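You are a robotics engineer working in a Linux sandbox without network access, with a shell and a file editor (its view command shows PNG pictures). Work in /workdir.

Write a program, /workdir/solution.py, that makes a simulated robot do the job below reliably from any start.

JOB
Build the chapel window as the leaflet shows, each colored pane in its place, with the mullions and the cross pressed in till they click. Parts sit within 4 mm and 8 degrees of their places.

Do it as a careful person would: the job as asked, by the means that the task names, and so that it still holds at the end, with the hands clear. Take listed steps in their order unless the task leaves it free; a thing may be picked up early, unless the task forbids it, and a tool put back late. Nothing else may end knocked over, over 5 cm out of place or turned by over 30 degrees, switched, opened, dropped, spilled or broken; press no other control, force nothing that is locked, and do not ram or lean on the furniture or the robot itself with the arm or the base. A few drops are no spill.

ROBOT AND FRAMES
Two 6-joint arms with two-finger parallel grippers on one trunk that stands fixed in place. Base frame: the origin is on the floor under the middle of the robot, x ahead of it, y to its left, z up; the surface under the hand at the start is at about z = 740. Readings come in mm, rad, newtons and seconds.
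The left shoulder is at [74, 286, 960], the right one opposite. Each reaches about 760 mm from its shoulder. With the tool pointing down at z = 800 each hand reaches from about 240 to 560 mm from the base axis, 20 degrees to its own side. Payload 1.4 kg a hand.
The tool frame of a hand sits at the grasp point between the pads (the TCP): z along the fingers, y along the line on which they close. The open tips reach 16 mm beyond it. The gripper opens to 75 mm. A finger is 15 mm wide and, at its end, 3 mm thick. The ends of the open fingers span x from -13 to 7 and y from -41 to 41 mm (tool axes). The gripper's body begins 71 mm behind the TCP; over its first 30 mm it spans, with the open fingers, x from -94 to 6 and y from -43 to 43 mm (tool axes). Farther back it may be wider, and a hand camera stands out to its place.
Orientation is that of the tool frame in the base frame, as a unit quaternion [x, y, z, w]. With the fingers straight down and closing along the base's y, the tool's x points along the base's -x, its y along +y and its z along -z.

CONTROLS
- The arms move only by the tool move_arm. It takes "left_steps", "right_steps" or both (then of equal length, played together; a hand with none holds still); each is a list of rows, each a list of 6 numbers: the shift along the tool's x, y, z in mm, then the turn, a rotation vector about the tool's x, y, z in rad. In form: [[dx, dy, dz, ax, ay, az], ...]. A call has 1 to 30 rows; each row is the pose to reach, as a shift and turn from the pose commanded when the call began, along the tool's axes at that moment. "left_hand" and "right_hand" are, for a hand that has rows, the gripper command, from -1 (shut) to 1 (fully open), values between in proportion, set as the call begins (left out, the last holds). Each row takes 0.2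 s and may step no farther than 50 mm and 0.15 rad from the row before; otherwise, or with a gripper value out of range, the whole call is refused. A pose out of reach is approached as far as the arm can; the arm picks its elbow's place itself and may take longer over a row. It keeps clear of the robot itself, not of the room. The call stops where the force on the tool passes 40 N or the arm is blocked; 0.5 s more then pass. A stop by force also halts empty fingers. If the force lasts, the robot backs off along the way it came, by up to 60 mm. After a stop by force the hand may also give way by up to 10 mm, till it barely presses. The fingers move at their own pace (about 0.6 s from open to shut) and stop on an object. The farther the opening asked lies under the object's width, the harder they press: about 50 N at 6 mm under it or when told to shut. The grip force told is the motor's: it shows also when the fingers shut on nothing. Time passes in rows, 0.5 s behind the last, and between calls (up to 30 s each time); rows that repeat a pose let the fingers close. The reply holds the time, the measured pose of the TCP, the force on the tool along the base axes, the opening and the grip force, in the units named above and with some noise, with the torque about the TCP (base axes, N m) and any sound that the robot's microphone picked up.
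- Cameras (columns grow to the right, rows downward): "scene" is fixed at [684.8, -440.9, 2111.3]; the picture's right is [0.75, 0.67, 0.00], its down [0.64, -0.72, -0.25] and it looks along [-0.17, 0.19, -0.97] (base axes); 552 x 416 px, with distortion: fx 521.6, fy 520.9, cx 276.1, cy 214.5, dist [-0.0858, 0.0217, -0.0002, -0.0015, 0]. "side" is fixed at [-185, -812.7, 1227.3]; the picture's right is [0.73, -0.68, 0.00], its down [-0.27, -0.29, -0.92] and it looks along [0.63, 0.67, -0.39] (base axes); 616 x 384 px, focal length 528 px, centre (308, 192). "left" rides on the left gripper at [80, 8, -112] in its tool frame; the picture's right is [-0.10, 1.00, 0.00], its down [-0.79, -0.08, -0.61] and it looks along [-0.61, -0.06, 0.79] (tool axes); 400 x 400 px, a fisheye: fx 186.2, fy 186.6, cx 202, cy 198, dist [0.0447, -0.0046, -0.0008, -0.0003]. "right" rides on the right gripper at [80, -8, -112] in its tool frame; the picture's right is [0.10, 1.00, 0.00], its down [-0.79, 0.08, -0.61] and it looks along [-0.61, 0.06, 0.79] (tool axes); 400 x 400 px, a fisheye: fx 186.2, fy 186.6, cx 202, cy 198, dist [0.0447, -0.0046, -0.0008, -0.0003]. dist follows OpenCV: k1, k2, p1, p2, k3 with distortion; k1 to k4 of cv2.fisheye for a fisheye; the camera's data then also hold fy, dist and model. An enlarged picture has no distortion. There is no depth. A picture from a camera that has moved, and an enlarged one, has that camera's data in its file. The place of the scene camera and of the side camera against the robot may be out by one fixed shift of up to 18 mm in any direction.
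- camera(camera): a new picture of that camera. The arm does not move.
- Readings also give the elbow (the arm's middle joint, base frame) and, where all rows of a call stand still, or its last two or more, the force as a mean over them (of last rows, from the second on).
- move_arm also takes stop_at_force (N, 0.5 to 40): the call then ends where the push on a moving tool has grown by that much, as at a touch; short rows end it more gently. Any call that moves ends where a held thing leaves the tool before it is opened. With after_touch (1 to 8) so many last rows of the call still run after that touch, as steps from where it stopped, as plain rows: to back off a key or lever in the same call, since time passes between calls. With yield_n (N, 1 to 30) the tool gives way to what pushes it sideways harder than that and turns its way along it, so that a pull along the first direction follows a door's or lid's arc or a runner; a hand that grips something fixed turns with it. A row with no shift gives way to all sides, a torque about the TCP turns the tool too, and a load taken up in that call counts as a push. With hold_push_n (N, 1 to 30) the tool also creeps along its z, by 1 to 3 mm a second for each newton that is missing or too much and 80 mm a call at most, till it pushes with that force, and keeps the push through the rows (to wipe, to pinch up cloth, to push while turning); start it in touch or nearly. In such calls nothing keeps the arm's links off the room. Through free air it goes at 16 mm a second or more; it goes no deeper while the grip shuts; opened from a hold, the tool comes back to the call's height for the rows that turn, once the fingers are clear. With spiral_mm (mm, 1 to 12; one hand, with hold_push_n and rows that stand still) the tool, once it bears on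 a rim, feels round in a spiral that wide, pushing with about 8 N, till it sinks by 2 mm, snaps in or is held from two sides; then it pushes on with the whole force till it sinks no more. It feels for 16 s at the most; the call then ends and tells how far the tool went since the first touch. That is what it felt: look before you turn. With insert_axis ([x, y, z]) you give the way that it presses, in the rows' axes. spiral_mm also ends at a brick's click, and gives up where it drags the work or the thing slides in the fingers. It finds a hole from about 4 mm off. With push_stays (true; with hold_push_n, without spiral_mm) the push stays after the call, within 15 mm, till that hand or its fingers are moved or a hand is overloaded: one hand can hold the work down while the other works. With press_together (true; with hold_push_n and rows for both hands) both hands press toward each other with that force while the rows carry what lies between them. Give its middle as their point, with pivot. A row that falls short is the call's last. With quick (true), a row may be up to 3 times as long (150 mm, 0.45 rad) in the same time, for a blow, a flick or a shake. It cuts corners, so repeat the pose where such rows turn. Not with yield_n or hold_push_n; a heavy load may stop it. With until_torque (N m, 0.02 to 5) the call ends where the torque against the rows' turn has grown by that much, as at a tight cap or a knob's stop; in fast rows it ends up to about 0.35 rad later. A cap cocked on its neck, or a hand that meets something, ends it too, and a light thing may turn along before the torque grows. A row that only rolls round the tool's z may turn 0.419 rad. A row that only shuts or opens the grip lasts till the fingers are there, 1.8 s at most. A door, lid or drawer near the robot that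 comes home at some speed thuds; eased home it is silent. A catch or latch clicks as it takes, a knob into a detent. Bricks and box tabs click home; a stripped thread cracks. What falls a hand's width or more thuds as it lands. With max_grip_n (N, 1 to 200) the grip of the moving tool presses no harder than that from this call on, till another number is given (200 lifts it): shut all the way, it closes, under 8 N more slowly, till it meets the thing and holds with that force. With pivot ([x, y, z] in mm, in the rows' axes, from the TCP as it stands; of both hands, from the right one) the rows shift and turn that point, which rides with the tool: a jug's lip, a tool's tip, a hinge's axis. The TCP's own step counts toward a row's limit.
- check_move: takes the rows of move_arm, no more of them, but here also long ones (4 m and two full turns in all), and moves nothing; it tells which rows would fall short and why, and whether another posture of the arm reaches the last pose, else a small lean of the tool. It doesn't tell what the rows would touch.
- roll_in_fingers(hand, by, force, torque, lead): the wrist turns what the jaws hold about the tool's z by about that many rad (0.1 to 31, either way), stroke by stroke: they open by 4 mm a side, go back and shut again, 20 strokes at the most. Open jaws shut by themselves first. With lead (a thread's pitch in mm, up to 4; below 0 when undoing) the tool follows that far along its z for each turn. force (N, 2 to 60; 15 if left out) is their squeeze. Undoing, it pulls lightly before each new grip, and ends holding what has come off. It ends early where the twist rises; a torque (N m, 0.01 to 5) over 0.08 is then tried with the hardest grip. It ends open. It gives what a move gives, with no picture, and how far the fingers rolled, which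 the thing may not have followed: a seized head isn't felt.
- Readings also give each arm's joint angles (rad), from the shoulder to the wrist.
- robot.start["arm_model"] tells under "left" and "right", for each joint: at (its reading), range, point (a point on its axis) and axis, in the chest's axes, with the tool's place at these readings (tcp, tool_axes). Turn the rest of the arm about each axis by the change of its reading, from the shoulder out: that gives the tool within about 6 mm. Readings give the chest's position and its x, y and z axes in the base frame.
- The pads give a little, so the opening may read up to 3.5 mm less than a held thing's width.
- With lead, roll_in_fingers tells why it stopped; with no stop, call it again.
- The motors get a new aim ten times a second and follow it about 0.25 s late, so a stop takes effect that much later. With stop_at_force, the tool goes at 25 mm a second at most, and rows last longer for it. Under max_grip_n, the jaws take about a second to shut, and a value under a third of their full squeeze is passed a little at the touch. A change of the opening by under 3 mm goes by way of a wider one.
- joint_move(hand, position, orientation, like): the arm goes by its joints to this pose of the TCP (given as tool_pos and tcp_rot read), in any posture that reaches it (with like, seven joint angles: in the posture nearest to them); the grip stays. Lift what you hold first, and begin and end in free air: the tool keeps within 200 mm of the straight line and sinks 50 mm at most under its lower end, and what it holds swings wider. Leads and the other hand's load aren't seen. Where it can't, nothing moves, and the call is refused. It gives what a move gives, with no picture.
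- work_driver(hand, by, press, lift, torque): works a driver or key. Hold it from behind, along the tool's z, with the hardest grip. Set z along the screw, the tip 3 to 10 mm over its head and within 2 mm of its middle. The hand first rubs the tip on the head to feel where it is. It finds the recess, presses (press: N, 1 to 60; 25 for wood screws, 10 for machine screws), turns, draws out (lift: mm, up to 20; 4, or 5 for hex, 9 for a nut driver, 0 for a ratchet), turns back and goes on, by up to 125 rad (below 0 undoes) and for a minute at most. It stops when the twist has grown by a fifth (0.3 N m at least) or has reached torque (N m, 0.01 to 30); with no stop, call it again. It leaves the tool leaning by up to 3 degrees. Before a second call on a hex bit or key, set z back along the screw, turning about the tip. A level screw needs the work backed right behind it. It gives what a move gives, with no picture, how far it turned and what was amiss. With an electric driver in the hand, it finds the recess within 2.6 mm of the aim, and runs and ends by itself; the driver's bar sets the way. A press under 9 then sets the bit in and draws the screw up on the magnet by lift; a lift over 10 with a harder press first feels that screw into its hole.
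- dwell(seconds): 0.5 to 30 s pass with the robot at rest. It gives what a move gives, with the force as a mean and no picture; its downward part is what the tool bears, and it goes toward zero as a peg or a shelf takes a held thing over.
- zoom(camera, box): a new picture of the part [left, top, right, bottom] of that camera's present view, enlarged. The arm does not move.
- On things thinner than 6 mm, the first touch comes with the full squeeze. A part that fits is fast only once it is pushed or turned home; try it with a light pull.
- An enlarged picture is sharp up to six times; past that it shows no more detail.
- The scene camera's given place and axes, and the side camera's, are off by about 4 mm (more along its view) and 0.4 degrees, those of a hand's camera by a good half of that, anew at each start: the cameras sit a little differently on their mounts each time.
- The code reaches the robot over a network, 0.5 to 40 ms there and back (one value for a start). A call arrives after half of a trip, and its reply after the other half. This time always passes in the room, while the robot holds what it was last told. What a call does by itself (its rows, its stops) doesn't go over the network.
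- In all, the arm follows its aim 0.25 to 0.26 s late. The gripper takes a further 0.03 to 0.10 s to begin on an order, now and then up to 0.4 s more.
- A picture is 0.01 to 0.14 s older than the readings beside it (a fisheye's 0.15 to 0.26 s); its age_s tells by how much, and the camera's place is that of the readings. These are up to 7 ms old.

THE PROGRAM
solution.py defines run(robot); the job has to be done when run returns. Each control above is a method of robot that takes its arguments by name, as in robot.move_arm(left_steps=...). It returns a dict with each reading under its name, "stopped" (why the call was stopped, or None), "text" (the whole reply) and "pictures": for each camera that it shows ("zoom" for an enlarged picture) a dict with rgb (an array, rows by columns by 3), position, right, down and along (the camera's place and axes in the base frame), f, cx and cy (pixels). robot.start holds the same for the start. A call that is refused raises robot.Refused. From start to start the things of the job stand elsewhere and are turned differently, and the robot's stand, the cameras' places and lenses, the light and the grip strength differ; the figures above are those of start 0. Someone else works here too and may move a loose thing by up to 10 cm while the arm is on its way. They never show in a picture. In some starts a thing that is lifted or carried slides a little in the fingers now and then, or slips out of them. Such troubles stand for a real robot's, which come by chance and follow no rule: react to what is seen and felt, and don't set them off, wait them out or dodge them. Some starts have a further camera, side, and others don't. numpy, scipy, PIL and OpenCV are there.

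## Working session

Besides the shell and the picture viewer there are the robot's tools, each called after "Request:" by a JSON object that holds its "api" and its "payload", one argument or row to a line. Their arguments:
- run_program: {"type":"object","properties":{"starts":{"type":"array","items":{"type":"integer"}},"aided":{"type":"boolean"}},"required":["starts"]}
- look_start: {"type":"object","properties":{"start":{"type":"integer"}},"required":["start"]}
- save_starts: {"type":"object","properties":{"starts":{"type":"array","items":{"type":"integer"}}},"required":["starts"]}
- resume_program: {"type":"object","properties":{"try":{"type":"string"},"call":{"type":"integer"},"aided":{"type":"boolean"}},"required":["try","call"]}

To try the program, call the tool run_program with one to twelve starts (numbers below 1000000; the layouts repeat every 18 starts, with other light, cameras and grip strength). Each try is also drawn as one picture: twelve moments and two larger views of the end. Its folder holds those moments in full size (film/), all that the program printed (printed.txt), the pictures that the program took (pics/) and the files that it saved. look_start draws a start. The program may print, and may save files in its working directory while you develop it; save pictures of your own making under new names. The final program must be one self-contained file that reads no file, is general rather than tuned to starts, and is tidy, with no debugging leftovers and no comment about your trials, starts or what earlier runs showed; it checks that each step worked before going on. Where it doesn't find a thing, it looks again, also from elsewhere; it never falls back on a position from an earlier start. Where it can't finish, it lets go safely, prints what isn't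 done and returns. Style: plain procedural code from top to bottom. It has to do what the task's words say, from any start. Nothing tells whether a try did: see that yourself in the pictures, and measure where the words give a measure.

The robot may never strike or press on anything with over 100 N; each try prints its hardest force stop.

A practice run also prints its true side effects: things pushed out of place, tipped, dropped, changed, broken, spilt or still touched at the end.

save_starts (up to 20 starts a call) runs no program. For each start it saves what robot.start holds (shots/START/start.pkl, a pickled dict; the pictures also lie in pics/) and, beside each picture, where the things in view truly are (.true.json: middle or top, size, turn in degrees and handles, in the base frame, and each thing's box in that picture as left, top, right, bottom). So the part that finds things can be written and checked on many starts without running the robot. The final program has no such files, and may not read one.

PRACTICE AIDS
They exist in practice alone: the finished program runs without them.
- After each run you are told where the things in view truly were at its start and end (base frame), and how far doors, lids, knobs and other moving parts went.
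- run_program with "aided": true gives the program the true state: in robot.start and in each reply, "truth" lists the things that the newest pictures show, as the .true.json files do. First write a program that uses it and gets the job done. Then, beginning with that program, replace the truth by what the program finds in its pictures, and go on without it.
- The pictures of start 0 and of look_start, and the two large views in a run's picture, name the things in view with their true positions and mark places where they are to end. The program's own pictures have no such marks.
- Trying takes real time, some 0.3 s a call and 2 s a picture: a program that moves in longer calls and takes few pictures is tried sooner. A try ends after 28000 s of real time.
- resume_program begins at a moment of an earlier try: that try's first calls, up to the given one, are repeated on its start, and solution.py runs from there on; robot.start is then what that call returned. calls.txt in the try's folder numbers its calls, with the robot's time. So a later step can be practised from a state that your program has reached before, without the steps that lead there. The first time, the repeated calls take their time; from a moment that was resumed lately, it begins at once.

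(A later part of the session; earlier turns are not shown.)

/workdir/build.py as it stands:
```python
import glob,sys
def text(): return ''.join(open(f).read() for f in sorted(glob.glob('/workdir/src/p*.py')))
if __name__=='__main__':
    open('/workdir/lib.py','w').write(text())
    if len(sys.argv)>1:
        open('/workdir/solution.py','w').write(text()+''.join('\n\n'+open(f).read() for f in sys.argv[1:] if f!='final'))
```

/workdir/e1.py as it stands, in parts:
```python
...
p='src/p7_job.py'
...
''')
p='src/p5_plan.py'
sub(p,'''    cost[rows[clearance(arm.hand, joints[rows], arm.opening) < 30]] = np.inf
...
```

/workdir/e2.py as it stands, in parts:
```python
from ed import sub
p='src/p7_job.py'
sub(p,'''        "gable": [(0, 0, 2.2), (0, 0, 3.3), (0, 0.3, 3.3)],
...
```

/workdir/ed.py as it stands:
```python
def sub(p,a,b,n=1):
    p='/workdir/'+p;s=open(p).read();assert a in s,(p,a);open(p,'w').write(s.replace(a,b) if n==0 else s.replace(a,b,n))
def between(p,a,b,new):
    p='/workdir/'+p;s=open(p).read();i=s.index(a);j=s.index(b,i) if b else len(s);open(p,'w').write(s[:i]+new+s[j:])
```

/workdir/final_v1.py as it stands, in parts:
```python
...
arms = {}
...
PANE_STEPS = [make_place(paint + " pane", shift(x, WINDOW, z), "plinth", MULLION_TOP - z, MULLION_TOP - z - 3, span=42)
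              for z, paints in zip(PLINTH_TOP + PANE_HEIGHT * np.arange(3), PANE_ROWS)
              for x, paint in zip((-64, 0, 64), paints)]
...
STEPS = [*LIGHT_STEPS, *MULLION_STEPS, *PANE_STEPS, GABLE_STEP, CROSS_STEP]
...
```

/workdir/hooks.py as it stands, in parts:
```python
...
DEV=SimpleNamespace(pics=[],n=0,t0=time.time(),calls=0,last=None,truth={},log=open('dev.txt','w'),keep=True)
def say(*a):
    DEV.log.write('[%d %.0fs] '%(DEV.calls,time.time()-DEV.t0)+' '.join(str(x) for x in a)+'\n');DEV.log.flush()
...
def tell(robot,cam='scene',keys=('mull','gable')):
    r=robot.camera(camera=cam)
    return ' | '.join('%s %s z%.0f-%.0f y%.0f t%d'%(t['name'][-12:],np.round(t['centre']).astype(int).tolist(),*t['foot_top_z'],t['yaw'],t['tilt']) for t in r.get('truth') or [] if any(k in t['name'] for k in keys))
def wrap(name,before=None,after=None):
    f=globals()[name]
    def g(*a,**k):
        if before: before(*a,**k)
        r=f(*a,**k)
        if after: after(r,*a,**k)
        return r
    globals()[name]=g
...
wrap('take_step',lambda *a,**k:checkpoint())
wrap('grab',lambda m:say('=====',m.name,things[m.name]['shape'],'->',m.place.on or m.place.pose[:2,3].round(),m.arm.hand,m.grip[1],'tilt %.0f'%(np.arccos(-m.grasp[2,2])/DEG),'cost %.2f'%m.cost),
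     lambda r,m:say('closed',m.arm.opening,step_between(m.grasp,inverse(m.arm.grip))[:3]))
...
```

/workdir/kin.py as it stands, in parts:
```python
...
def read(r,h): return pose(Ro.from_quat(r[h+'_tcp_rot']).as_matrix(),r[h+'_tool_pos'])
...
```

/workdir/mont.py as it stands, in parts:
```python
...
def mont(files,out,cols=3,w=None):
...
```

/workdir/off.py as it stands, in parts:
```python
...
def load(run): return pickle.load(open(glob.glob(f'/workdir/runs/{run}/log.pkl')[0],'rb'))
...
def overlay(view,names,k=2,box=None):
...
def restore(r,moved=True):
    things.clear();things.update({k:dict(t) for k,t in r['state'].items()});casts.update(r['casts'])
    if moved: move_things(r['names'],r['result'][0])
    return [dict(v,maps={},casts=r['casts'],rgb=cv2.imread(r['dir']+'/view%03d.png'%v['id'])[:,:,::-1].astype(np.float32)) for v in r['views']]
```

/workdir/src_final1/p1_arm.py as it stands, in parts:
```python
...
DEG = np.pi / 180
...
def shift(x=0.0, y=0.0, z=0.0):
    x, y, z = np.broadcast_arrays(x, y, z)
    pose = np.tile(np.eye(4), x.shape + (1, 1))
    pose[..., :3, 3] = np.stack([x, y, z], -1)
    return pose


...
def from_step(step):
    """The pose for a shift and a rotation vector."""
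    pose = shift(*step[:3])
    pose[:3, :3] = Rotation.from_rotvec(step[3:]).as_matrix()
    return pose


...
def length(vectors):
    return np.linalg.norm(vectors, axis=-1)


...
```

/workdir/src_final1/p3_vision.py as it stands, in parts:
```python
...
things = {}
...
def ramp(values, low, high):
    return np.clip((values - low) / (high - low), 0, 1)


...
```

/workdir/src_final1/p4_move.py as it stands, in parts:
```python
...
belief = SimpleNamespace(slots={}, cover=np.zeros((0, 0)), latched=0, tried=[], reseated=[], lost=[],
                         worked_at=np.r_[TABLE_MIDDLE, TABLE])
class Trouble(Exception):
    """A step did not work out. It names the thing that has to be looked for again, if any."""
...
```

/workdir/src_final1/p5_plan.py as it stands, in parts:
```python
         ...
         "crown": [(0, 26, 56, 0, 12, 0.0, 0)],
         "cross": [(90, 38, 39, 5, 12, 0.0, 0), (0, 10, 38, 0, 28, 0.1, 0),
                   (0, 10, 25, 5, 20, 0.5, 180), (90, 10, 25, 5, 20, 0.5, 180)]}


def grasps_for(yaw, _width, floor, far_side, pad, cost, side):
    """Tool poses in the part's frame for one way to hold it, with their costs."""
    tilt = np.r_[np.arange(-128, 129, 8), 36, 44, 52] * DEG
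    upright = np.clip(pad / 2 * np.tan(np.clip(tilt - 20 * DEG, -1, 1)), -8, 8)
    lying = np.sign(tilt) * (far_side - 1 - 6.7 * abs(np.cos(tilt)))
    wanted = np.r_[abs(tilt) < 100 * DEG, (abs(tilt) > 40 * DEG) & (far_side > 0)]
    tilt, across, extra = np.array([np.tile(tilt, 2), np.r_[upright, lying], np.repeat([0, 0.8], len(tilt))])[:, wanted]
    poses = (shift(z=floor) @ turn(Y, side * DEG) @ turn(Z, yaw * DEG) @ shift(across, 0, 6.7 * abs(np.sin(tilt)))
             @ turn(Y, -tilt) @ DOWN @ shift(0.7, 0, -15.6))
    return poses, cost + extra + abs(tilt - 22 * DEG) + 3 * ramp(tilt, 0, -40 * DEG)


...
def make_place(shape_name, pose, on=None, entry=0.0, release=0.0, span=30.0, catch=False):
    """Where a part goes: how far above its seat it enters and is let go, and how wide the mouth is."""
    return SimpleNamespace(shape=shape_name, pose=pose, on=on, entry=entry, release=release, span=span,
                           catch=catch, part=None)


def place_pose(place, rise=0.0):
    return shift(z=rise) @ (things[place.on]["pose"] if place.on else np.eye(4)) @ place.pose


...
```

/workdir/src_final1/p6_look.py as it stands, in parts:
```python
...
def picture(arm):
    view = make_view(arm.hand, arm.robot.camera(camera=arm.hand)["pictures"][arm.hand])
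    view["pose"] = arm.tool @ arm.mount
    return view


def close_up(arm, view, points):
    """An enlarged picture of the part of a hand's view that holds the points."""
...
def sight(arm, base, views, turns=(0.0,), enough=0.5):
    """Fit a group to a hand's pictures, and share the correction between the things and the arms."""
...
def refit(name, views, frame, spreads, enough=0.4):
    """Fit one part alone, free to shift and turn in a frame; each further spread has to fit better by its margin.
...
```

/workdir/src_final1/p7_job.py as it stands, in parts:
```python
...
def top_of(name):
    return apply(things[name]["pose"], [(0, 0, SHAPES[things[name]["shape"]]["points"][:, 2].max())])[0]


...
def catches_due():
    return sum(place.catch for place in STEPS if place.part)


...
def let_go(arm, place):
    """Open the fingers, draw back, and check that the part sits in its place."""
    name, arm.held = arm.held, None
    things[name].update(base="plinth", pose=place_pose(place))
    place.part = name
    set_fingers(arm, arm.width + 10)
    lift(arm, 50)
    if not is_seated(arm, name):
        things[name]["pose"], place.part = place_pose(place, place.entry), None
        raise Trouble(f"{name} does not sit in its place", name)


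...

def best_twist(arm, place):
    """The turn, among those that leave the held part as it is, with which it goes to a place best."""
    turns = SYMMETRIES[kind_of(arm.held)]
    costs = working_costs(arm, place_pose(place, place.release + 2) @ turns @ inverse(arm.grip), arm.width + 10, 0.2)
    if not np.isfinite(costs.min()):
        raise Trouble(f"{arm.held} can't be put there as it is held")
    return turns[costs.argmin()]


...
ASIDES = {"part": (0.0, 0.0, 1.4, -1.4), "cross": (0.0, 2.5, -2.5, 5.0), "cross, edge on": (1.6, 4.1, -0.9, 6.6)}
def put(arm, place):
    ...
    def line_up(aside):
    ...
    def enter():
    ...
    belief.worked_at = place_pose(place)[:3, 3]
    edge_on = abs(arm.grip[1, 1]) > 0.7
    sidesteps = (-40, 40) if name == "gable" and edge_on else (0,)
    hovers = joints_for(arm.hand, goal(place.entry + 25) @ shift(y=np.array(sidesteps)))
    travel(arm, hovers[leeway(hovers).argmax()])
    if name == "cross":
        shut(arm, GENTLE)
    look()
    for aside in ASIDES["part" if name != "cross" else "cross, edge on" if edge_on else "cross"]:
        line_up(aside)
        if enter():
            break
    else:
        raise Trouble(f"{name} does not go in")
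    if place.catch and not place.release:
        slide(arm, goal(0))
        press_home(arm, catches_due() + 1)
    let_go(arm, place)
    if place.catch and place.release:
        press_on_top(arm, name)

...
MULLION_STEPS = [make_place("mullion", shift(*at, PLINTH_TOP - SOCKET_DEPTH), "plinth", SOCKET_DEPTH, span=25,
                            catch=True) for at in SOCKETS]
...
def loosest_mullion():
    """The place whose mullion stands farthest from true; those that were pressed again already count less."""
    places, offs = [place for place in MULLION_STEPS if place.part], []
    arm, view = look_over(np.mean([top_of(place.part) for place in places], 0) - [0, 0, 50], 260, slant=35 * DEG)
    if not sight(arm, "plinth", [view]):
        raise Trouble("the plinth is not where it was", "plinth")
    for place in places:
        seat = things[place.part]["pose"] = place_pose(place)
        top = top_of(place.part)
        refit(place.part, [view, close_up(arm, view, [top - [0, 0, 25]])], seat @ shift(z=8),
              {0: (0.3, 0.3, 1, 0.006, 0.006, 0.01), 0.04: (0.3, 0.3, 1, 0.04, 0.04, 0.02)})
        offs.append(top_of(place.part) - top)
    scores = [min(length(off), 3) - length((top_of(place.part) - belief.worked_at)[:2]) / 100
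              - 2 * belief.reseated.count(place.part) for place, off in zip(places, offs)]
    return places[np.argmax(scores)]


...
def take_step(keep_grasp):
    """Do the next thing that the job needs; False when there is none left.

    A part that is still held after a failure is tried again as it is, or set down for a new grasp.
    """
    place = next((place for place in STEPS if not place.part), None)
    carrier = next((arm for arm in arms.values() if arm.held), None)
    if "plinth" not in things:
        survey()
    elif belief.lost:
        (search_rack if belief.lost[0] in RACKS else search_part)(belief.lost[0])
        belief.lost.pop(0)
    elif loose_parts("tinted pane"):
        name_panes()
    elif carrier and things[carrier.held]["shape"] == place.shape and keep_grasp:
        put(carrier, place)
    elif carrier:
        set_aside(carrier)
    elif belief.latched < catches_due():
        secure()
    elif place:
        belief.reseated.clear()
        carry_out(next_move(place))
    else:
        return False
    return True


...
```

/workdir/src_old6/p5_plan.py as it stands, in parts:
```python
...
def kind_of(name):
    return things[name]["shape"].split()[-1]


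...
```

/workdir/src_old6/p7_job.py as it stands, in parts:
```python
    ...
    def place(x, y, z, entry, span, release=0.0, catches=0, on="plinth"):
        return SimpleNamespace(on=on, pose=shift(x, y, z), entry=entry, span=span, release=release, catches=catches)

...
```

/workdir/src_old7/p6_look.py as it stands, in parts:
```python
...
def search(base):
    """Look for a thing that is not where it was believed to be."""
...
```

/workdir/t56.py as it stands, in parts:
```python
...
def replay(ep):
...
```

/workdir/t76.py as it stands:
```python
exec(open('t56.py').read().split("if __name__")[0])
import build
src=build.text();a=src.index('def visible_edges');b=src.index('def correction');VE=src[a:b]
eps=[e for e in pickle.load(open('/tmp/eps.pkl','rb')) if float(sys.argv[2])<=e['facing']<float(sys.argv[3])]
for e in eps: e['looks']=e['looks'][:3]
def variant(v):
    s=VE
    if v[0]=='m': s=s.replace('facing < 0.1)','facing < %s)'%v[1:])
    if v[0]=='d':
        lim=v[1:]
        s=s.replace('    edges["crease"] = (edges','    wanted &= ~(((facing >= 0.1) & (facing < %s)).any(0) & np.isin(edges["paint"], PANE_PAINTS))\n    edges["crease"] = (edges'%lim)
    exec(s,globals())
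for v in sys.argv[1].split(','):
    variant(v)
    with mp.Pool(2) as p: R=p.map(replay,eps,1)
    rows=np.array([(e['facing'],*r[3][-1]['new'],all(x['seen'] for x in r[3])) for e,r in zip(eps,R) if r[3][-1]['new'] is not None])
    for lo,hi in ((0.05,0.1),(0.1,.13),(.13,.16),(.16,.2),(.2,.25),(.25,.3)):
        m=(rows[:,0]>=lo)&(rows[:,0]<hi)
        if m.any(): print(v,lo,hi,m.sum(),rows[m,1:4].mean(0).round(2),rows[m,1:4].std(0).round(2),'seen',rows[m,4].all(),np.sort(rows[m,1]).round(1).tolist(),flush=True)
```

```bash
cd /workdir && cat > t77.py <<'E'
exec(open('t76.py').read().split("for v in sys.argv")[0])
variant(sys.argv[1])
def rep(ep):
    r=replay(ep);views=restore(ep['looks'][-1]['r'],False)
    return r
with mp.Pool(2) as p: R=p.map(replay,eps,1)
ims=[]
for e,r in zip(eps,R):
    o=r[3][-1]
    if o['new'] is None: continue
    tilt=np.arccos(abs(e['grip'][2,2]))/DEG
    print(e['run'][2:],e['shape'][:6],o['n'],'f%.2f'%e['facing'],'tilt %.0f'%tilt,'edge' if o['edge'] else '','new',o['new'].round(1),'nom',o['nom'].round(1),'dn',o['dn'][:3].round(1),(o['dn'][3:]/DEG).round(1),[x['log'] for x in r[3]]) if abs(o['new'][0])>1.3 else 0
    if abs(o['new'][0])>1.55 and len(ims)<6:
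        L=e['looks'][-1];views=restore(L['r'],False);things[e['name']]['pose']=L['palm']@e['grip']@from_step(o['dn'])
        im=cv2.resize(overlay(views[1],[e['name']],2),(620,620),interpolation=cv2.INTER_AREA);cv2.putText(im,'%s %d %.1f'%(e['run'],o['n'],o['new'][0]),(5,20),0,.7,(0,255,255),2);ims.append(im)
mont(ims,'v/a.png',3)
E
time python3 t77.py m0.2 0.1 0.2; python3 - <<'E'
import pickle,numpy as np,collections
E=pickle.load(open('/tmp/eps.pkl','rb'));G=collections.defaultdict(list)
for e in E: G[int(round(np.degrees(np.arccos(abs(e['grip'][2,2])))/4)*4)].append(e['facing'])
for k in sorted(G): print(k,len(G[k]),np.round(np.percentile(G[k],[0,50,100]),2))
E
```

```text
9_start104 blue p 307 f0.16 tilt 44  new [-1.7  0.3  1.3] nom [-1.1  0.3  0.8] dn [-0.1  0.7  0.6] [0.1 0.1 0. ] [[0.99], [0.99], [0.99]]
9_start104 purple 353 f0.15 tilt 44  new [-2.   0.4  0.6] nom [ 1.3  0.3 -0.7] dn [-0.1  3.2  1.3] [-0.   0.2  0.2] [[0.62, 0.99], [0.99], [0.99]]
9_start105 white  263 f0.15 tilt 44  new [-1.8  0.1  1.1] nom [ 1.1 -0.1 -0.6] dn [0.1 3.3 1.7] [ 1.1 -0.  -0.6] [[0.67, 0.87, 0.87], [0.92, 0.93, 0.91], [0.91, 0.93, 0.92]]
9_start109 green  192 f0.15 tilt 44 edge new [ 1.8 -0.2 -0.8] nom [ 1.9 -0.6 -1.4] dn [-0.   0.4  0.6] [ 0.  -0.1 -0. ] [[0.89, 0.89, 0.89], [0.91, 0.91, 0.92], [0.88, 0.91, 0.91]]
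9_start116 white  334 f0.15 tilt 44 edge new [-1.6  0.1  1.1] nom [ 0.4 -0.1 -0.1] dn [-1.9  0.3  1.2] [ 0.2 -0.1  0.1] [[0.84, 0.91, 0.84], [0.89, 0.92, 0.92], [0.89, 0.89, 0.87]]
6_start66 red pa 144 f0.14 tilt 44 edge new [ 2.3 -0.1 -0.4] nom [ 2.4 -0.  -0.5] dn [0.1 0.1 0.1] [ 0. -0.  0.] [[0.94, 0.95, 0.95], [0.92, 0.91, 0.92], [0.89, 0.9, 0.9]]
6_start66 green  167 f0.14 tilt 44  new [ 1.4 -0.5 -0.3] nom [ 1.7 -0.5 -0.5] dn [-0.   0.3  0.2] [ 0.  0. -0.] [[0.97, 0.97], [0.99], [0.99]]
6_start87 blue p 263 f0.14 tilt 44 edge new [ 1.5 -0.4 -1. ] nom [ 2.4 -0.6 -1.8] dn [ 0.8 -0.2  0.8] [-0.1 -0.   0. ] [[0.81, 0.84, 0.83], [0.95, 0.95, 0.95], [0.92, 0.94, 0.93]]
16 6 [0.57 0.59 0.6 ]
24 67 [0.46 0.48 0.5 ]
32 59 [0.33 0.35 0.38]
36 20 [0.27 0.29 0.31]
40 50 [0.2  0.22 0.26]
44 28 [0.13 0.15 0.18]
48 43 [0.05 0.08 0.1 ]
52 4 [-0.01 -0.    0.01]
real	0m26.401s
user	0m46.526s
sys	0m0.756s
```

View /workdir/v/a.png

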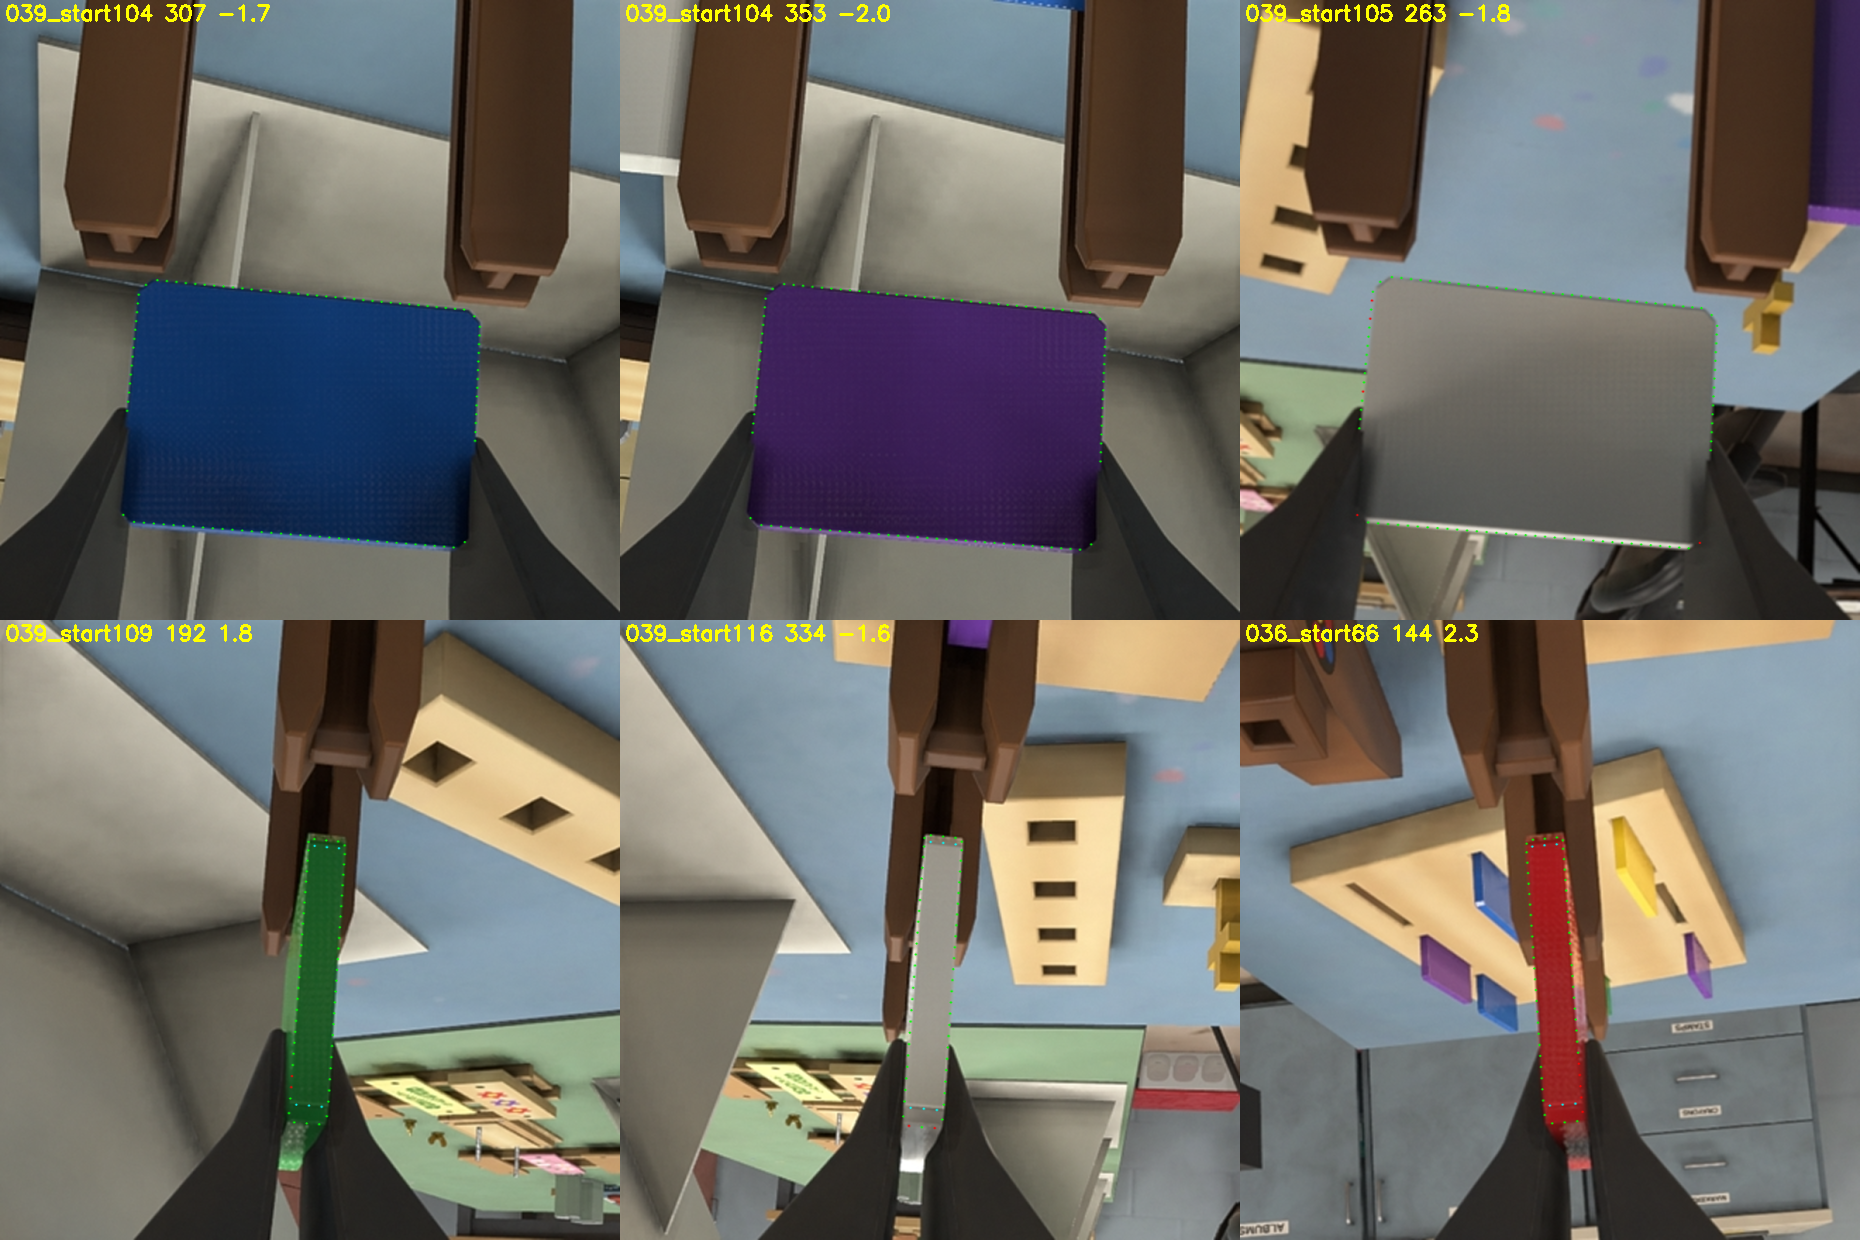

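```bash
cd /workdir && python3 - <<'E'
import json,numpy as np
c=json.load(open('runs/040_start201/pics/741_right.json'))
z=-0.61*np.array(c['down'])+0.79*np.array(c['along']);print('201 tilt as read',np.degrees(np.arccos(-z[2]/np.linalg.norm(z))))
from ed import sub
sub('src/p5_plan.py','''         "cross": [(90, 38, 39, 5, 12, 0.0, 0), (0, 10, 38, 0, 28, 0.1, 0),
                   (0, 10, 25, 5, 20, 0.5, 180), (90, 10, 25, 5, 20, 0.5, 180)]}
''','''         "cross": [(90, 38, 39, 5, 12, 0.0, 0), (0, 10, 38, 0, 28, 0.1, 0),
                   (0, 10, 25, 5, 20, 0.5, 180), (90, 10, 25, 5, 20, 0.5, 180)]}
# At this tilt of the hand, its camera sees the top of a held part as a thin strip that blurs the outline.
GRAZING = 44 * DEG
''')
sub('src/p5_plan.py','''    return poses, cost + extra + abs(tilt - 22 * DEG) + 3 * ramp(tilt, 0, -40 * DEG)
''','''    return poses, cost + extra + abs(tilt - 22 * DEG) + 3 * ramp(tilt, 0, -40 * DEG) + 0.6 * np.isclose(tilt, GRAZING)
''')
sub('src/p5_plan.py','''catch=catch, part=None)''','''catch=catch, part=None, tries=0)''')
sub('src/p7_job.py','''    place.part = name
    set_fingers''','''    place.part, place.tries = name, 0
    set_fingers''')
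sub('src/p7_job.py','''def best_twist(arm, place):''','''def lean_of(arm, view, place):
    """How far from true the top of a placed mullion stands."""
    seat = things[place.part]["pose"] = place_pose(place)
    top = top_of(place.part)
    refit(place.part, [view, close_up(arm, view, [top - [0, 0, 25]])], seat @ shift(z=8),
          {0: (0.3, 0.3, 1, 0.006, 0.006, 0.01), 0.04: (0.3, 0.3, 1, 0.04, 0.04, 0.02)})
    return top_of(place.part) - top


def pried_apart(arm, place):
    """Whether the mullions beside a pane's place stand too far apart for their grooves to guide it."""
    view = picture(arm)
    sight(arm, "plinth", [view])
    first, second = (lean_of(arm, view, post) for post in MULLION_STEPS if abs(post.pose - place.pose)[0, 3] < 40)
    return (second - first) @ place_pose(place)[:3, 0] > 2.2


def waits_for_catch(name):
    """A pane may wedge beside a mullion that has come out of its catch."""
    return kind_of(name) == "pane" and belief.latched < catches_due()


def best_twist(arm, place):''')
sub('src/p7_job.py','''    for aside in ASIDES["part" if name != "cross" else "cross, edge on" if edge_on else "cross"]:
        line_up(aside)
        if enter():
            break
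''','''    asides = ASIDES["part" if name != "cross" else "cross, edge on" if edge_on else "cross"]
    for aside in np.roll(asides, -place.tries):
        line_up(aside)
        place.tries, entered = place.tries + 1, enter()
        if waits_for_catch(name) and (not entered or pried_apart(arm, place)):
            raise Trouble(f"{name} has pushed a mullion aside")
        if entered:
            break
''')
sub('src/p7_job.py','''    places, offs = [place for place in MULLION_STEPS if place.part], []
''','''    places = [place for place in MULLION_STEPS if place.part]
''')
sub('src/p7_job.py','''    for place in places:
        seat = things[place.part]["pose"] = place_pose(place)
        top = top_of(place.part)
        refit(place.part, [view, close_up(arm, view, [top - [0, 0, 25]])], seat @ shift(z=8),
              {0: (0.3, 0.3, 1, 0.006, 0.006, 0.01), 0.04: (0.3, 0.3, 1, 0.04, 0.04, 0.02)})
        offs.append(top_of(place.part) - top)
    scores = [min(length(off), 3) - length((top_of(place.part) - belief.worked_at)[:2]) / 100
              - 2 * belief.reseated.count(place.part) for place, off in zip(places, offs)]
''','''    scores = [min(length(lean_of(arm, view, place)), 3) - length((top_of(place.part) - belief.worked_at)[:2]) / 100
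              - 2 * belief.reseated.count(place.part) for place in places]
''')
sub('src/p7_job.py','''    elif carrier and things[carrier.held]["shape"] == place.shape and keep_grasp:
''','''    elif carrier and keep_grasp and things[carrier.held]["shape"] == place.shape and not waits_for_catch(carrier.held):
''')
E
grep -n "worked_at" src/*.py; awk 'length>120' src/*.py
```

```text
201 tilt as read 48.156830315991414
src/p4_move.py:13:                         worked_at=np.r_[TABLE_MIDDLE, TABLE])
src/p6_look.py:275:    things[name]["base"], last, tried = name, belief.worked_at, []
src/p6_look.py:277:        last = belief.worked_at = np.r_[middle_of(name)[:2], TABLE + 15]
src/p7_job.py:158:    belief.worked_at = spot.pose[:3, 3]
src/p7_job.py:230:    belief.worked_at = place_pose(place)[:3, 3]
src/p7_job.py:337:    scores = [min(length(lean_of(arm, view, place)), 3) - length((top_of(place.part) - belief.worked_at)[:2]) / 100
```

```bash
cd /workdir && cat > e12.py <<'E'
# experiment: panes aimed wrongly on purpose at their first try
STEPS[:]=[*MULLION_STEPS,*(PANE_STEPS[k] for k in (0,3,6,1,4,7))]
WRONG={id(PANE_STEPS[k]):w for k,w in ((3,3.4),(6,-3.4),(4,-2.8),(7,3.0))}
_put2=put
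def put(arm,place):
    w=WRONG.pop(id(place),None)
    ASIDES["part"]=(w or 0.0,0.0,1.4,-1.4);say('wrong by',w)
    return _put2(arm,place)
wrap('lean_of',None,lambda r,a,v,p:say('lean',p.part,(things['plinth']['pose'][:3,:3].T@r).round(1)))
wrap('pried_apart',None,lambda r,a,p:say('pried',r,tell(DEV.robot,keys=('mull',))))
_take2=take_step
def take_step(keep_grasp):
    if time.time()-DEV.t0>1250 and not any(a.held for a in arms.values()) and belief.latched>=catches_due(): return False
    if time.time()-DEV.t0>1550: return False
    return _take2(keep_grasp)
E
python3 unused.py; python3 build.py hooks.py e12.py && cd /tmp && python3 -c "import sys;sys.path.insert(0,'/workdir');import solution; print('ok')"; cd /workdir
```

```text
unused run
grasps_for unused local _width
ok
```

Request:
{"api": "run_program", "payload": {
  "starts": [201,104,109,113],
  "aided": true
}}

```text
start 201: the program ran to its end; ended at 1134 s after 578 calls; force stops 0; side effects: none; picture: runs/041_start201/film.png
truly, at the start (base frame, mm): window plinth middle [521.0, 147.0, 752.0], turned -91.0 degrees; flameless tea light middle [461.0, 605.0, 758.0], turned -124.0 degrees; flameless tea light middle [509.0, 505.0, 758.0], turned -60.0 degrees; green pane middle [503.0, -261.0, 766.0], turned -80.0 degrees; red pane middle [408.0, -125.0, 766.0], turned -80.0 degrees; green pane middle [559.0, -175.0, 766.0], turned -80.0 degrees; blue pane middle [435.0, -273.0, 766.0], turned -80.0 degrees; yellow pane middle [546.0, -101.0, 766.0], turned -80.0 degrees; blue pane middle [477.0, -113.0, 766.0], turned -80.0 degrees; purple pane middle [572.0, -249.0, 766.0], turned -80.0 degrees; white pane middle [490.0, -187.0, 766.0], turned -80.0 degrees;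 purple pane middle [421.0, -199.0, 766.0], turned -80.0 degrees; window gable middle [375.0, 142.0, 775.0], turned 76.0 degrees; grooved mullion middle [615.0, 512.0, 820.0], turned -93.0 degrees; grooved mullion middle [611.0, 456.0, 820.0], turned -93.0 degrees; grooved mullion middle [608.0, 400.0, 820.0], turned -93.0 degrees
truly, at the end (base frame, mm): window plinth middle [521.0, 148.0, 752.0], turned -91.0 degrees; flameless tea light middle [461.0, 605.0, 758.0], turned -124.0 degrees; flameless tea light middle [509.0, 505.0, 758.0], turned -60.0 degrees; green pane middle [503.0, -261.0, 766.0], turned -80.0 degrees; red pane middle [408.0, -125.0, 766.0], turned -80.0 degrees; green pane middle [494.0, 212.0, 784.0], turned -91.0 degrees; blue pane middle [434.0, -273.0, 766.0], turned -80.0 degrees; yellow pane middle [546.0, -101.0, 766.0], turned -80.0 degrees; blue pane middle [493.0, 213.0, 824.0], turned -91.0 degrees; purple pane middle [493.0, 213.0, 864.0], turned 89.0 degrees; white pane middle [490.0, -187.0, 766.0], turned -80.0 degrees; purple pane middle [421.0, -199.0, 766.0], turned -80.0 degrees; window gable middle [375.0, 142.0, 775.0], turned 76.0 degrees; grooved mullion middle [491.0, 53.0, 823.0], turned -91.0 degrees; grooved mullion middle [492.0, 117.0, 822.0], turned -90.0 degrees; grooved mullion middle [493.0, 181.0, 823.0], turned -90.0 degrees
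Not in place: red pane, yellow pane, white pane
Not all catches have clicked home.

start 104: the program ran to its end; ended at 999 s after 499 calls; force stops 0; side effects: none; picture: runs/041_start104/film.png
truly, at the start (base frame, mm): window plinth middle [463.0, -16.0, 752.0], turned 99.0 degrees; flameless tea light middle [300.0, 85.0, 758.0], turned 170.0 degrees; flameless tea light middle [567.0, 275.0, 758.0], turned 22.0 degrees; green pane middle [471.0, -430.0, 766.0], turned -77.0 degrees; red pane middle [369.0, -299.0, 766.0], turned -77.0 degrees; green pane middle [522.0, -341.0, 766.0], turned -77.0 degrees; blue pane middle [403.0, -446.0, 766.0], turned -77.0 degrees; yellow pane middle [505.0, -268.0, 766.0], turned -77.0 degrees; blue pane middle [437.0, -284.0, 766.0], turned -77.0 degrees; purple pane middle [539.0, -414.0, 766.0], turned -77.0 degrees; white pane middle [454.0, -357.0, 766.0], turned -77.0 degrees; purple pane middle [386.0, -373.0, 766.0], turned -77.0 degrees; window gable middle [279.0, -129.0, 775.0], turned 78.0 degrees; grooved mullion middle [487.0, 348.0, 820.0], turned -88.0 degrees; grooved mullion middle [488.0, 292.0, 820.0], turned -88.0 degrees; grooved mullion middle [490.0, 236.0, 820.0], turned -88.0 degrees
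truly, at the end (base frame, mm): window plinth middle [467.0, -16.0, 752.0], turned 101.0 degrees; flameless tea light middle [300.0, 85.0, 758.0], turned 170.0 degrees; flameless tea light middle [567.0, 275.0, 758.0], turned 22.0 degrees; green pane middle [507.0, -73.0, 784.0], turned -79.0 degrees; red pane middle [369.0, -299.0, 766.0], turned -77.0 degrees; green pane middle [522.0, -341.0, 766.0], turned -77.0 degrees; blue pane middle [507.0, -74.0, 824.0], turned -80.0 degrees; yellow pane middle [505.0, -268.0, 766.0], turned -77.0 degrees; blue pane middle [564.0, -224.0, 760.0], turned -72.0 degrees; purple pane middle [376.0, 159.0, 760.0], turned -11.0 degrees; white pane middle [454.0, -357.0, 766.0], turned -77.0 degrees; purple pane middle [386.0, -372.0, 766.0], turned -77.0 degrees; window gable middle [279.0, -129.0, 775.0], turned 78.0 degrees; grooved mullion middle [477.0, 83.0, 823.0], turned -79.0 degrees; grooved mullion middle [489.0, 21.0, 823.0], turned -79.0 degrees; grooved mullion middle [501.0, -42.0, 823.0], turned -80.0 degrees
Not in place: purple pane, red pane, yellow pane, white pane

start 109: the program ran to its end; ended at 1011 s after 519 calls; force stops 0; side effects: none; picture: runs/041_start109/film.png
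truly, at the start (base frame, mm): window plinth middle [486.0, -16.0, 752.0], turned 54.0 degrees; flameless tea light middle [381.0, 280.0, 758.0], turned 28.0 degrees; flameless tea light middle [393.0, 401.0, 758.0], turned -97.0 degrees; green pane middle [428.0, -399.0, 766.0], turned -96.0 degrees; red pane middle [374.0, -242.0, 766.0], turned -96.0 degrees; green pane middle [505.0, -332.0, 766.0], turned -96.0 degrees; blue pane middle [358.0, -392.0, 766.0], turned -96.0 degrees; yellow pane middle [513.0, -257.0, 766.0], turned -96.0 degrees; blue pane middle [443.0, -250.0, 766.0], turned -96.0 degrees; purple pane middle [497.0, -406.0, 766.0], turned -96.0 degrees; white pane middle [435.0, -324.0, 766.0], turned -96.0 degrees; purple pane middle [366.0, -317.0, 766.0], turned -96.0 degrees; window gable middle [309.0, -8.0, 775.0], turned 83.0 degrees; grooved mullion middle [539.0, 341.0, 820.0], turned -67.0 degrees; grooved mullion middle [562.0, 290.0, 820.0], turned -67.0 degrees; grooved mullion middle [584.0, 238.0, 820.0], turned -67.0 degrees
truly, at the end (base frame, mm): window plinth middle [485.0, -15.0, 752.0], turned 53.0 degrees; flameless tea light middle [381.0, 280.0, 758.0], turned 28.0 degrees; flameless tea light middle [393.0, 401.0, 758.0], turned -97.0 degrees; green pane middle [470.0, -82.0, 784.0], turned -126.0 degrees; red pane middle [507.0, -31.0, 784.0], turned -127.0 degrees; green pane middle [505.0, -332.0, 766.0], turned -96.0 degrees; blue pane middle [470.0, -82.0, 824.0], turned -127.0 degrees; yellow pane middle [507.0, -31.0, 832.0], turned -118.0 degrees; blue pane middle [341.0, -509.0, 760.0], turned -144.0 degrees; purple pane middle [469.0, -82.0, 864.0], turned -126.0 degrees; white pane middle [436.0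, -324.0, 766.0], turned -96.0 degrees; purple pane middle [366.0, -317.0, 766.0], turned -96.0 degrees; window gable middle [309.0, -8.0, 775.0], turned 83.0 degrees; grooved mullion middle [527.0, -6.0, 823.0], turned -127.0 degrees; grooved mullion middle [488.0, -57.0, 823.0], turned -127.0 degrees; grooved mullion middle [450.0, -108.0, 823.0], turned -126.0 degrees
Not in place: white pane

start 113: the program ran to its end; ended at 981 s after 499 calls; force stops 0; side effects: none; picture: runs/041_start113/film.png
truly, at the start (base frame, mm): window plinth middle [445.0, 31.0, 752.0], turned 135.0 degrees; flameless tea light middle [397.0, 207.0, 758.0], turned 154.0 degrees; flameless tea light middle [272.0, 246.0, 758.0], turned -106.0 degrees; green pane middle [490.0, -343.0, 766.0], turned -89.0 degrees; red pane middle [418.0, -194.0, 766.0], turned -89.0 degrees; green pane middle [559.0, -267.0, 766.0], turned -89.0 degrees; blue pane middle [420.0, -344.0, 766.0], turned -89.0 degrees; yellow pane middle [558.0, -192.0, 766.0], turned -89.0 degrees; blue pane middle [488.0, -193.0, 766.0], turned -89.0 degrees; purple pane middle [560.0, -342.0, 766.0], turned -89.0 degrees; white pane middle [489.0, -268.0, 766.0], turned -89.0 degrees; purple pane middle [419.0, -269.0, 766.0], turned -89.0 degrees; window gable middle [252.0, -160.0, 775.0], turned -94.0 degrees; grooved mullion middle [474.0, 427.0, 820.0], turned -72.0 degrees; grooved mullion middle [492.0, 374.0, 820.0], turned -72.0 degrees; grooved mullion middle [509.0, 321.0, 820.0], turned -72.0 degrees
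truly, at the end (base frame, mm): window plinth middle [446.0, 32.0, 752.0], turned 135.0 degrees; flameless tea light middle [397.0, 207.0, 758.0], turned 154.0 degrees; flameless tea light middle [272.0, 246.0, 758.0], turned -106.0 degrees; green pane middle [511.0, 7.0, 784.0], turned -45.0 degrees; red pane middle [418.0, -194.0, 766.0], turned -89.0 degrees; green pane middle [559.0, -267.0, 766.0], turned -89.0 degrees; blue pane middle [510.0, 7.0, 824.0], turned -45.0 degrees; yellow pane middle [558.0, -192.0, 766.0], turned -89.0 degrees; blue pane middle [519.0, -507.0, 760.0], turned -116.0 degrees; purple pane middle [511.0, 6.0, 864.0], turned -45.0 degrees; white pane middle [489.0, -268.0, 766.0], turned -89.0 degrees; purple pane middle [419.0, -269.0, 766.0], turned -89.0 degrees; window gable middle [252.0, -160.0, 775.0], turned -94.0 degrees; grooved mullion middle [398.0, 120.0, 823.0], turned -45.0 degrees; grooved mullion middle [534.0, -16.0, 823.0], turned -45.0 degrees; grooved mullion middle [488.0, 29.0, 823.0], turned -45.0 degrees
Not in place: red pane, yellow pane, white pane
```

```bash
cd /workdir; cat > t78.py <<'E'
import re,sys,glob
for f in sorted(glob.glob('runs/%s_start*/dev.txt'%sys.argv[1])):
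    print('#',f);on=False;line=''
    for l in open(f):
        m=re.match(r'\[(\d+) (\d+)s\] +(.*)',l)
        if not m: print(l.rstrip()[:150]);continue
        t=m[3]
        if t.startswith('====='):
            if on: print(line)
            on=on or 'pane' in t;line=m[1]+' '+t[6:]+':'
        elif t.startswith('dip'): line+=' '+(re.search(r'\[(.*?)\]',t)[1].split()[2] if '[' in t else 'd')
        elif t.startswith('!!'): line+=' '+t[12:].replace('None','').strip().upper()
        elif t.startswith('wrong'): line+=' <%s>'%t
        elif t.startswith('lean'): line+=' lean%s%s'%(t[13],re.sub(r' +',' ',t[14:]).replace('[ ','['))
        elif t.startswith('pried'): line+=' '+t[:11]
        elif t.startswith(('TROUBLE','PUT','seated','END','locate')): line+=' {'+t[:52]+'}'
        elif t.startswith('look') and line[-1]!='|': line+=' |'
    print(line)
E
python3 t78.py 041
```

```text
# runs/041_start104/dev.txt
170 pane 4 green pane -> plinth right 56 tilt 32 cost 0.17: <wrong by None> | -1.6 -2.8 {seated pane 4 True} {PUT pane 4 latched 4}
206 pane 6 blue pane -> plinth right 56 tilt 32 cost 0.17: <wrong by 3.4> | 0.2 -0.2 -0.3 -0.3 POP -0.7 {TROUBLE pane 6 has pushed a mullion aside | missing } 2.1 -0.4 {PUT table latched 3} lean1 [-0.1 0.8 1.1] lean2 [-0.1 0.5 0.7] lean3 [0. 0.4 0.7] lean4 [0.2 -0.1 0.2]
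262 mullion 1 mullion -> plinth right 18 tilt 48 cost 0.82: POP SNAP {seated mullion 1 True} lean1 [0. -0. 1.1] lean2 [0.1 0.3 1.1] lean3 [0. 0.2 0.7] lean4 [0.3 0.1 0.4]
290 mullion 2 mullion -> plinth right 18 tilt 48 cost 0.75: SNAP {seated mullion 2 True}
308 pane 7 blue pane -> plinth right 56 tilt 32 cost 0.17: <wrong by None> | -1. -1.1 -1.6 -2.3 {seated pane 7 True} {PUT pane 7 latched 4}
344 pane 1 purple pane -> plinth right 56 tilt 32 cost 0.17: <wrong by -3.4> | 0.8 0.5 0.4 POP 0.3 0.2 {TROUBLE pane 1 has pushed a mullion aside | missing } 3. -0.6 {PUT table latched 3} lean1 [0.1 -0.2 1.2] lean2 [0. 0.1 0.9] lean3 [0.1 0.1 0.6] lean4 [0.2 0.2 0.7]
399 mullion 4 mullion -> plinth left 18 tilt 24 cost 0.30: POP SNAP POP {seated mullion 4 True} lean1 [-0. -0. 1.] lean2 [0. 0.2 1.1] lean3 [0.1 -0. 1.1] lean4 [0.4 -0.3 0.9]
430 mullion 3 mullion -> plinth left 18 tilt 40 cost 0.46: POP SNAP {seated mullion 3 True} lean1 [0.1 0.1 0.9] lean2 [0.3 0.4 1.1] lean3 [0.3 -0. 1.1] lean4 [0.5 -0.4 1. ]
458 mullion 2 mullion -> plinth right 18 tilt 52 cost 1.24: SNAP {seated mullion 2 True} lean1 [-0.2 0.4 0.6] lean2 [-0.2 0.8 0.7] lean3 [0.1 0.6 0.2] lean4 [0.4 1. 0.4]
479 mullion 4 mullion -> plinth left 18 tilt 24 cost 0.78: SNAP {seated mullion 4 True} {END latched 4 filled 6 t 999.3}
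# runs/041_start109/dev.txt
158 pane 4 green pane -> plinth right 56 tilt 40 cost 0.43: <wrong by None> | -0.1 -1.5 -5.2 THUD {seated pane 4 True} {PUT pane 4 latched 4}
196 pane 6 blue pane -> plinth right 56 tilt 48 cost 0.47: <wrong by 3.4> | 1.9 0.5 0.4 0.3 POP 0.3 {TROUBLE pane 6 has pushed a mullion aside | missing } 2. 1.6 {PUT table latched 3} lean2 [-0.4 0.3 0.6] lean3 [-0.4 0.4 0.8] lean4 [-0.2 0.2 0.6] lean1 [-0.1 0.2 0.9]
254 mullion 2 mullion -> plinth right 18 tilt 24 cost 0.18: {seated mullion 2 True} lean2 [-0.2 0.3 0.5] lean3 [-0.2 0.4 0.7] lean4 [-0.2 0.5 0.8] lean1 [0. 0.4 0.8]
278 mullion 3 mullion -> plinth right 18 tilt 32 cost 0.32: SNAP {seated mullion 3 True}
293 pane 7 blue pane -> plinth right 56 tilt 40 cost 0.48: <wrong by None> | 0.6 -2.2 {seated pane 7 True} {PUT pane 7 latched 4}
325 pane 1 purple pane -> plinth right 56 tilt 40 cost 0.49: <wrong by -3.4> | 2.7 0.4 0.4 0.3 0.2 | 1.6 POP -2.9 lean2 [-0. 0.6 0.5] lean3 [-0.1 0.1 0.5] pried False {seated pane 1 True} {PUT pane 1 latched 3} lean2 [0.3 0.1 0.4] lean3 [0.4 0.6 0.7] lean4 [-0.1 0.6 0.5] lean1 [-0.1 0.7 0.4]
389 mullion 3 mullion -> plinth right 18 tilt 32 cost 0.82: SNAP POP SNAP {seated mullion 3 True}
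403 pane 9 red pane -> plinth right 5 tilt 36 cost 1.36: <wrong by None> | -2.5 THUD {seated pane 9 True} {PUT pane 9 latched 4}
436 pane 3 yellow pane -> plinth right 5 tilt 36 cost 1.36: <wrong by -2.8> | -0.9 -3.6 POP {seated pane 3 True} {PUT pane 3 latched 3} lean2 [0.4 -0.1 0.6] lean3 [0.2 0.3 0.8] lean4 [-0. 0.6 0.8] lean1 [0. 0.8 1. ]
499 mullion 4 mullion -> plinth left 16 tilt 40 cost 0.81: SNAP {seated mullion 4 True} {END latched 4 filled 9 t 1010.8}
# runs/041_start113/dev.txt
208 pane 4 green pane -> plinth right 56 tilt 40 cost 0.32: <wrong by None> | -0.9 -1.1 -1.6 -1.6 POP, POP -7.7 lean3 [0. 0.7 0.4] lean2 [0.1 0.1 0.2] pried False {seated pane 4 True} {PUT pane 4 latched 2} lean3 [-0. -0.2 0.5] lean2 [0.2 0.1 0.6] lean1 [0.2 0.5 0.5] lean4 [-0.1 0.5 0. ]
260 mullion 2 mullion -> plinth left 18 tilt 24 cost 0.78: SNAP {seated mullion 2 True} lean3 [-0. -0.2 0.5] lean2 [-0. 0.1 0.7] lean1 [0.1 0.5 0.5] lean4 [-0.2 0.5 0.1]
281 mullion 3 mullion -> plinth right 16 tilt 40 cost 0.32: SNAP {seated mullion 3 True}
301 pane 6 blue pane -> plinth right 56 tilt 40 cost 0.38: <wrong by 3.4> | 0.2 0.1 -0. POP -0.1 -0.2 {TROUBLE pane 6 has pushed a mullion aside | missing } 3.6 3.4 {PUT table latched 3} lean3 [-0. 0. 0.8] lean2 [-0.1 0.2 0.7] lean1 [0.1 0.6 0.8] lean4 [-0.1 0.5 0.4]
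356 mullion 3 mullion -> plinth right 16 tilt 40 cost 0.82: SNAP {seated mullion 3 True}
373 pane 7 blue pane -> plinth right 56 tilt 40 cost 0.39: <wrong by None> | -2.9 {seated pane 7 True} {PUT pane 7 latched 4}
408 pane 1 purple pane -> plinth right 56 tilt 40 cost 0.38: <wrong by -3.4> | -0.2 -0.4 -0.4 -0.5 POP, POP -10.2 lean3 [0.2 1.2 0.5] lean2 [0.3 0.7 0.3] pried False {seated pane 1 True} {PUT pane 1 latched 2} lean3 [-0.5 0.3 1. ] lean2 [0.7 0.3 0.2] lean1 [-0. 0.9 0.7] lean4 [-0.2 0.9 0.3]
453 mullion 3 mullion -> plinth right 16 tilt 40 cost 1.35: SNAP {seated mullion 3 True} lean3 [-0.1 0.1 0.7] lean2 [0.5 0.4 -0.1] lean1 [-0.2 0.9 0.8] lean4 [-0.6 1. 0.3]
483 mullion 2 mullion -> plinth left 18 tilt 24 cost 1.28: SNAP {seated mullion 2 True} {END latched 4 filled 7 t 980.5}
# runs/041_start201/dev.txt
173 pane 2 green pane -> [328. -52.] right 56 tilt 24 cost 1.57: 1.6 1.1 {PUT table latched 4}
200 pane 2 green pane -> plinth left 56 tilt 24 cost 0.03: <wrong by None> | -2.2 THUD {seated pane 2 True} {PUT pane 2 latched 4}
229 pane 6 blue pane -> plinth left 56 tilt 48 cost 1.13: <wrong by 3.4> | -0.1 -0.3 -0.4 POP -0.6 -0.5 {TROUBLE pane 6 has pushed a mullion aside | missing } 1.9 0.4 {PUT table latched 3} lean1 [-0.3 0.1 0.5] lean2 [-0.3 -0.2 0.6] lean3 [-0.3 -0. 0.5] lean4 [-0.1 0.2 0.4]
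296 mullion 1 mullion -> plinth left 18 tilt 24 cost 1.03: POP SNAP {seated mullion 1 True} lean1 [-0.2 0.2 0.6] lean2 [-0.2 0.1 0.6] lean3 [-0.2 0.5 0.4] lean4 [0. 0.8 0.3]
321 mullion 2 mullion -> plinth left 18 tilt 32 cost 0.47: SNAP {seated mullion 2 True}
337 pane 6 blue pane -> plinth left 56 tilt 24 cost 0.53: <wrong by None> | -0.2 -0.6 -0.8 POP, POP -5.9 lean1 [-0.4 -0.4 0.5] lean2 [-0.4 -0.4 0.9] pried False {seated pane 6 True} {PUT pane 6 latched 2} lean1 [-4.4 -0.2 0.7] lean2 [-0.4 0.2 0.8] lean3 [-0.5 0.6 0.6] lean4 [-0.3 0.9 0.8]
376 mullion 1 mullion -> plinth left 18 tilt 24 cost 1.47: SNAP {seated mullion 1 True} lean1 [-0.4 0.3 0.2] lean2 [-0.3 0.3 0.5] lean3 [-0.6 0.7 0.4] lean4 [-0.4 0.9 0.4]
398 mullion 2 mullion -> plinth left 18 tilt 32 cost 0.98: SNAP {seated mullion 2 True}
412 pane 1 purple pane -> [315. -43.] right 56 tilt 24 cost 1.57: 1.9 1.4 {PUT table latched 4}
438 pane 1 purple pane -> plinth left 56 tilt 24 cost 0.03: <wrong by -3.4> | 0.2 0.1 0. -0.1 POP, POP -6.4 lean1 [-0.5 -0.7 -0.1] lean2 [-0.4 -0.9 0.3] pried False {seated pane 1 True} {PUT pane 1 latched 2} lean1 [-0.6 0.1 0.3] lean2 [-0.4 0.2 0.6] lean3 [-1. 0.4 1.1] lean4 [-0.4 1. 0.8]
481 mullion 3 mullion -> plinth left 18 tilt 24 cost 0.55: POP {seated mullion 3 True} lean1 [-0.2 0.5 0.6] lean2 [-0.4 0.7 0.4] lean3 [-0.8 0.7 0.6] lean4 [-0.4 1.1 0.4]
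505 mullion 2 mullion -> plinth left 18 tilt 32 cost 1.45: SNAP {seated mullion 2 True} lean1 [-0.1 0.6 0.4] lean2 [-0.6 0.5 0.7] lean3 [-0.8 0.8 0.5] lean4 [-0.4 1.4 0.3]
527 mullion 1 mullion -> plinth left 18 tilt 24 cost 1.92: SNAP {seated mullion 1 True} lean1 [-0.4 0.6 0.4] lean2 [-0.6 0.5 0.7] lean3 [-0.8 0.9 0.5] lean4 [-0.7 1.5 0.5]
551 mullion 4 mullion -> plinth right 18 tilt 56 cost 0.75: {seated mullion 4 True} {END latched 3 filled 7 t 1133.9}
```

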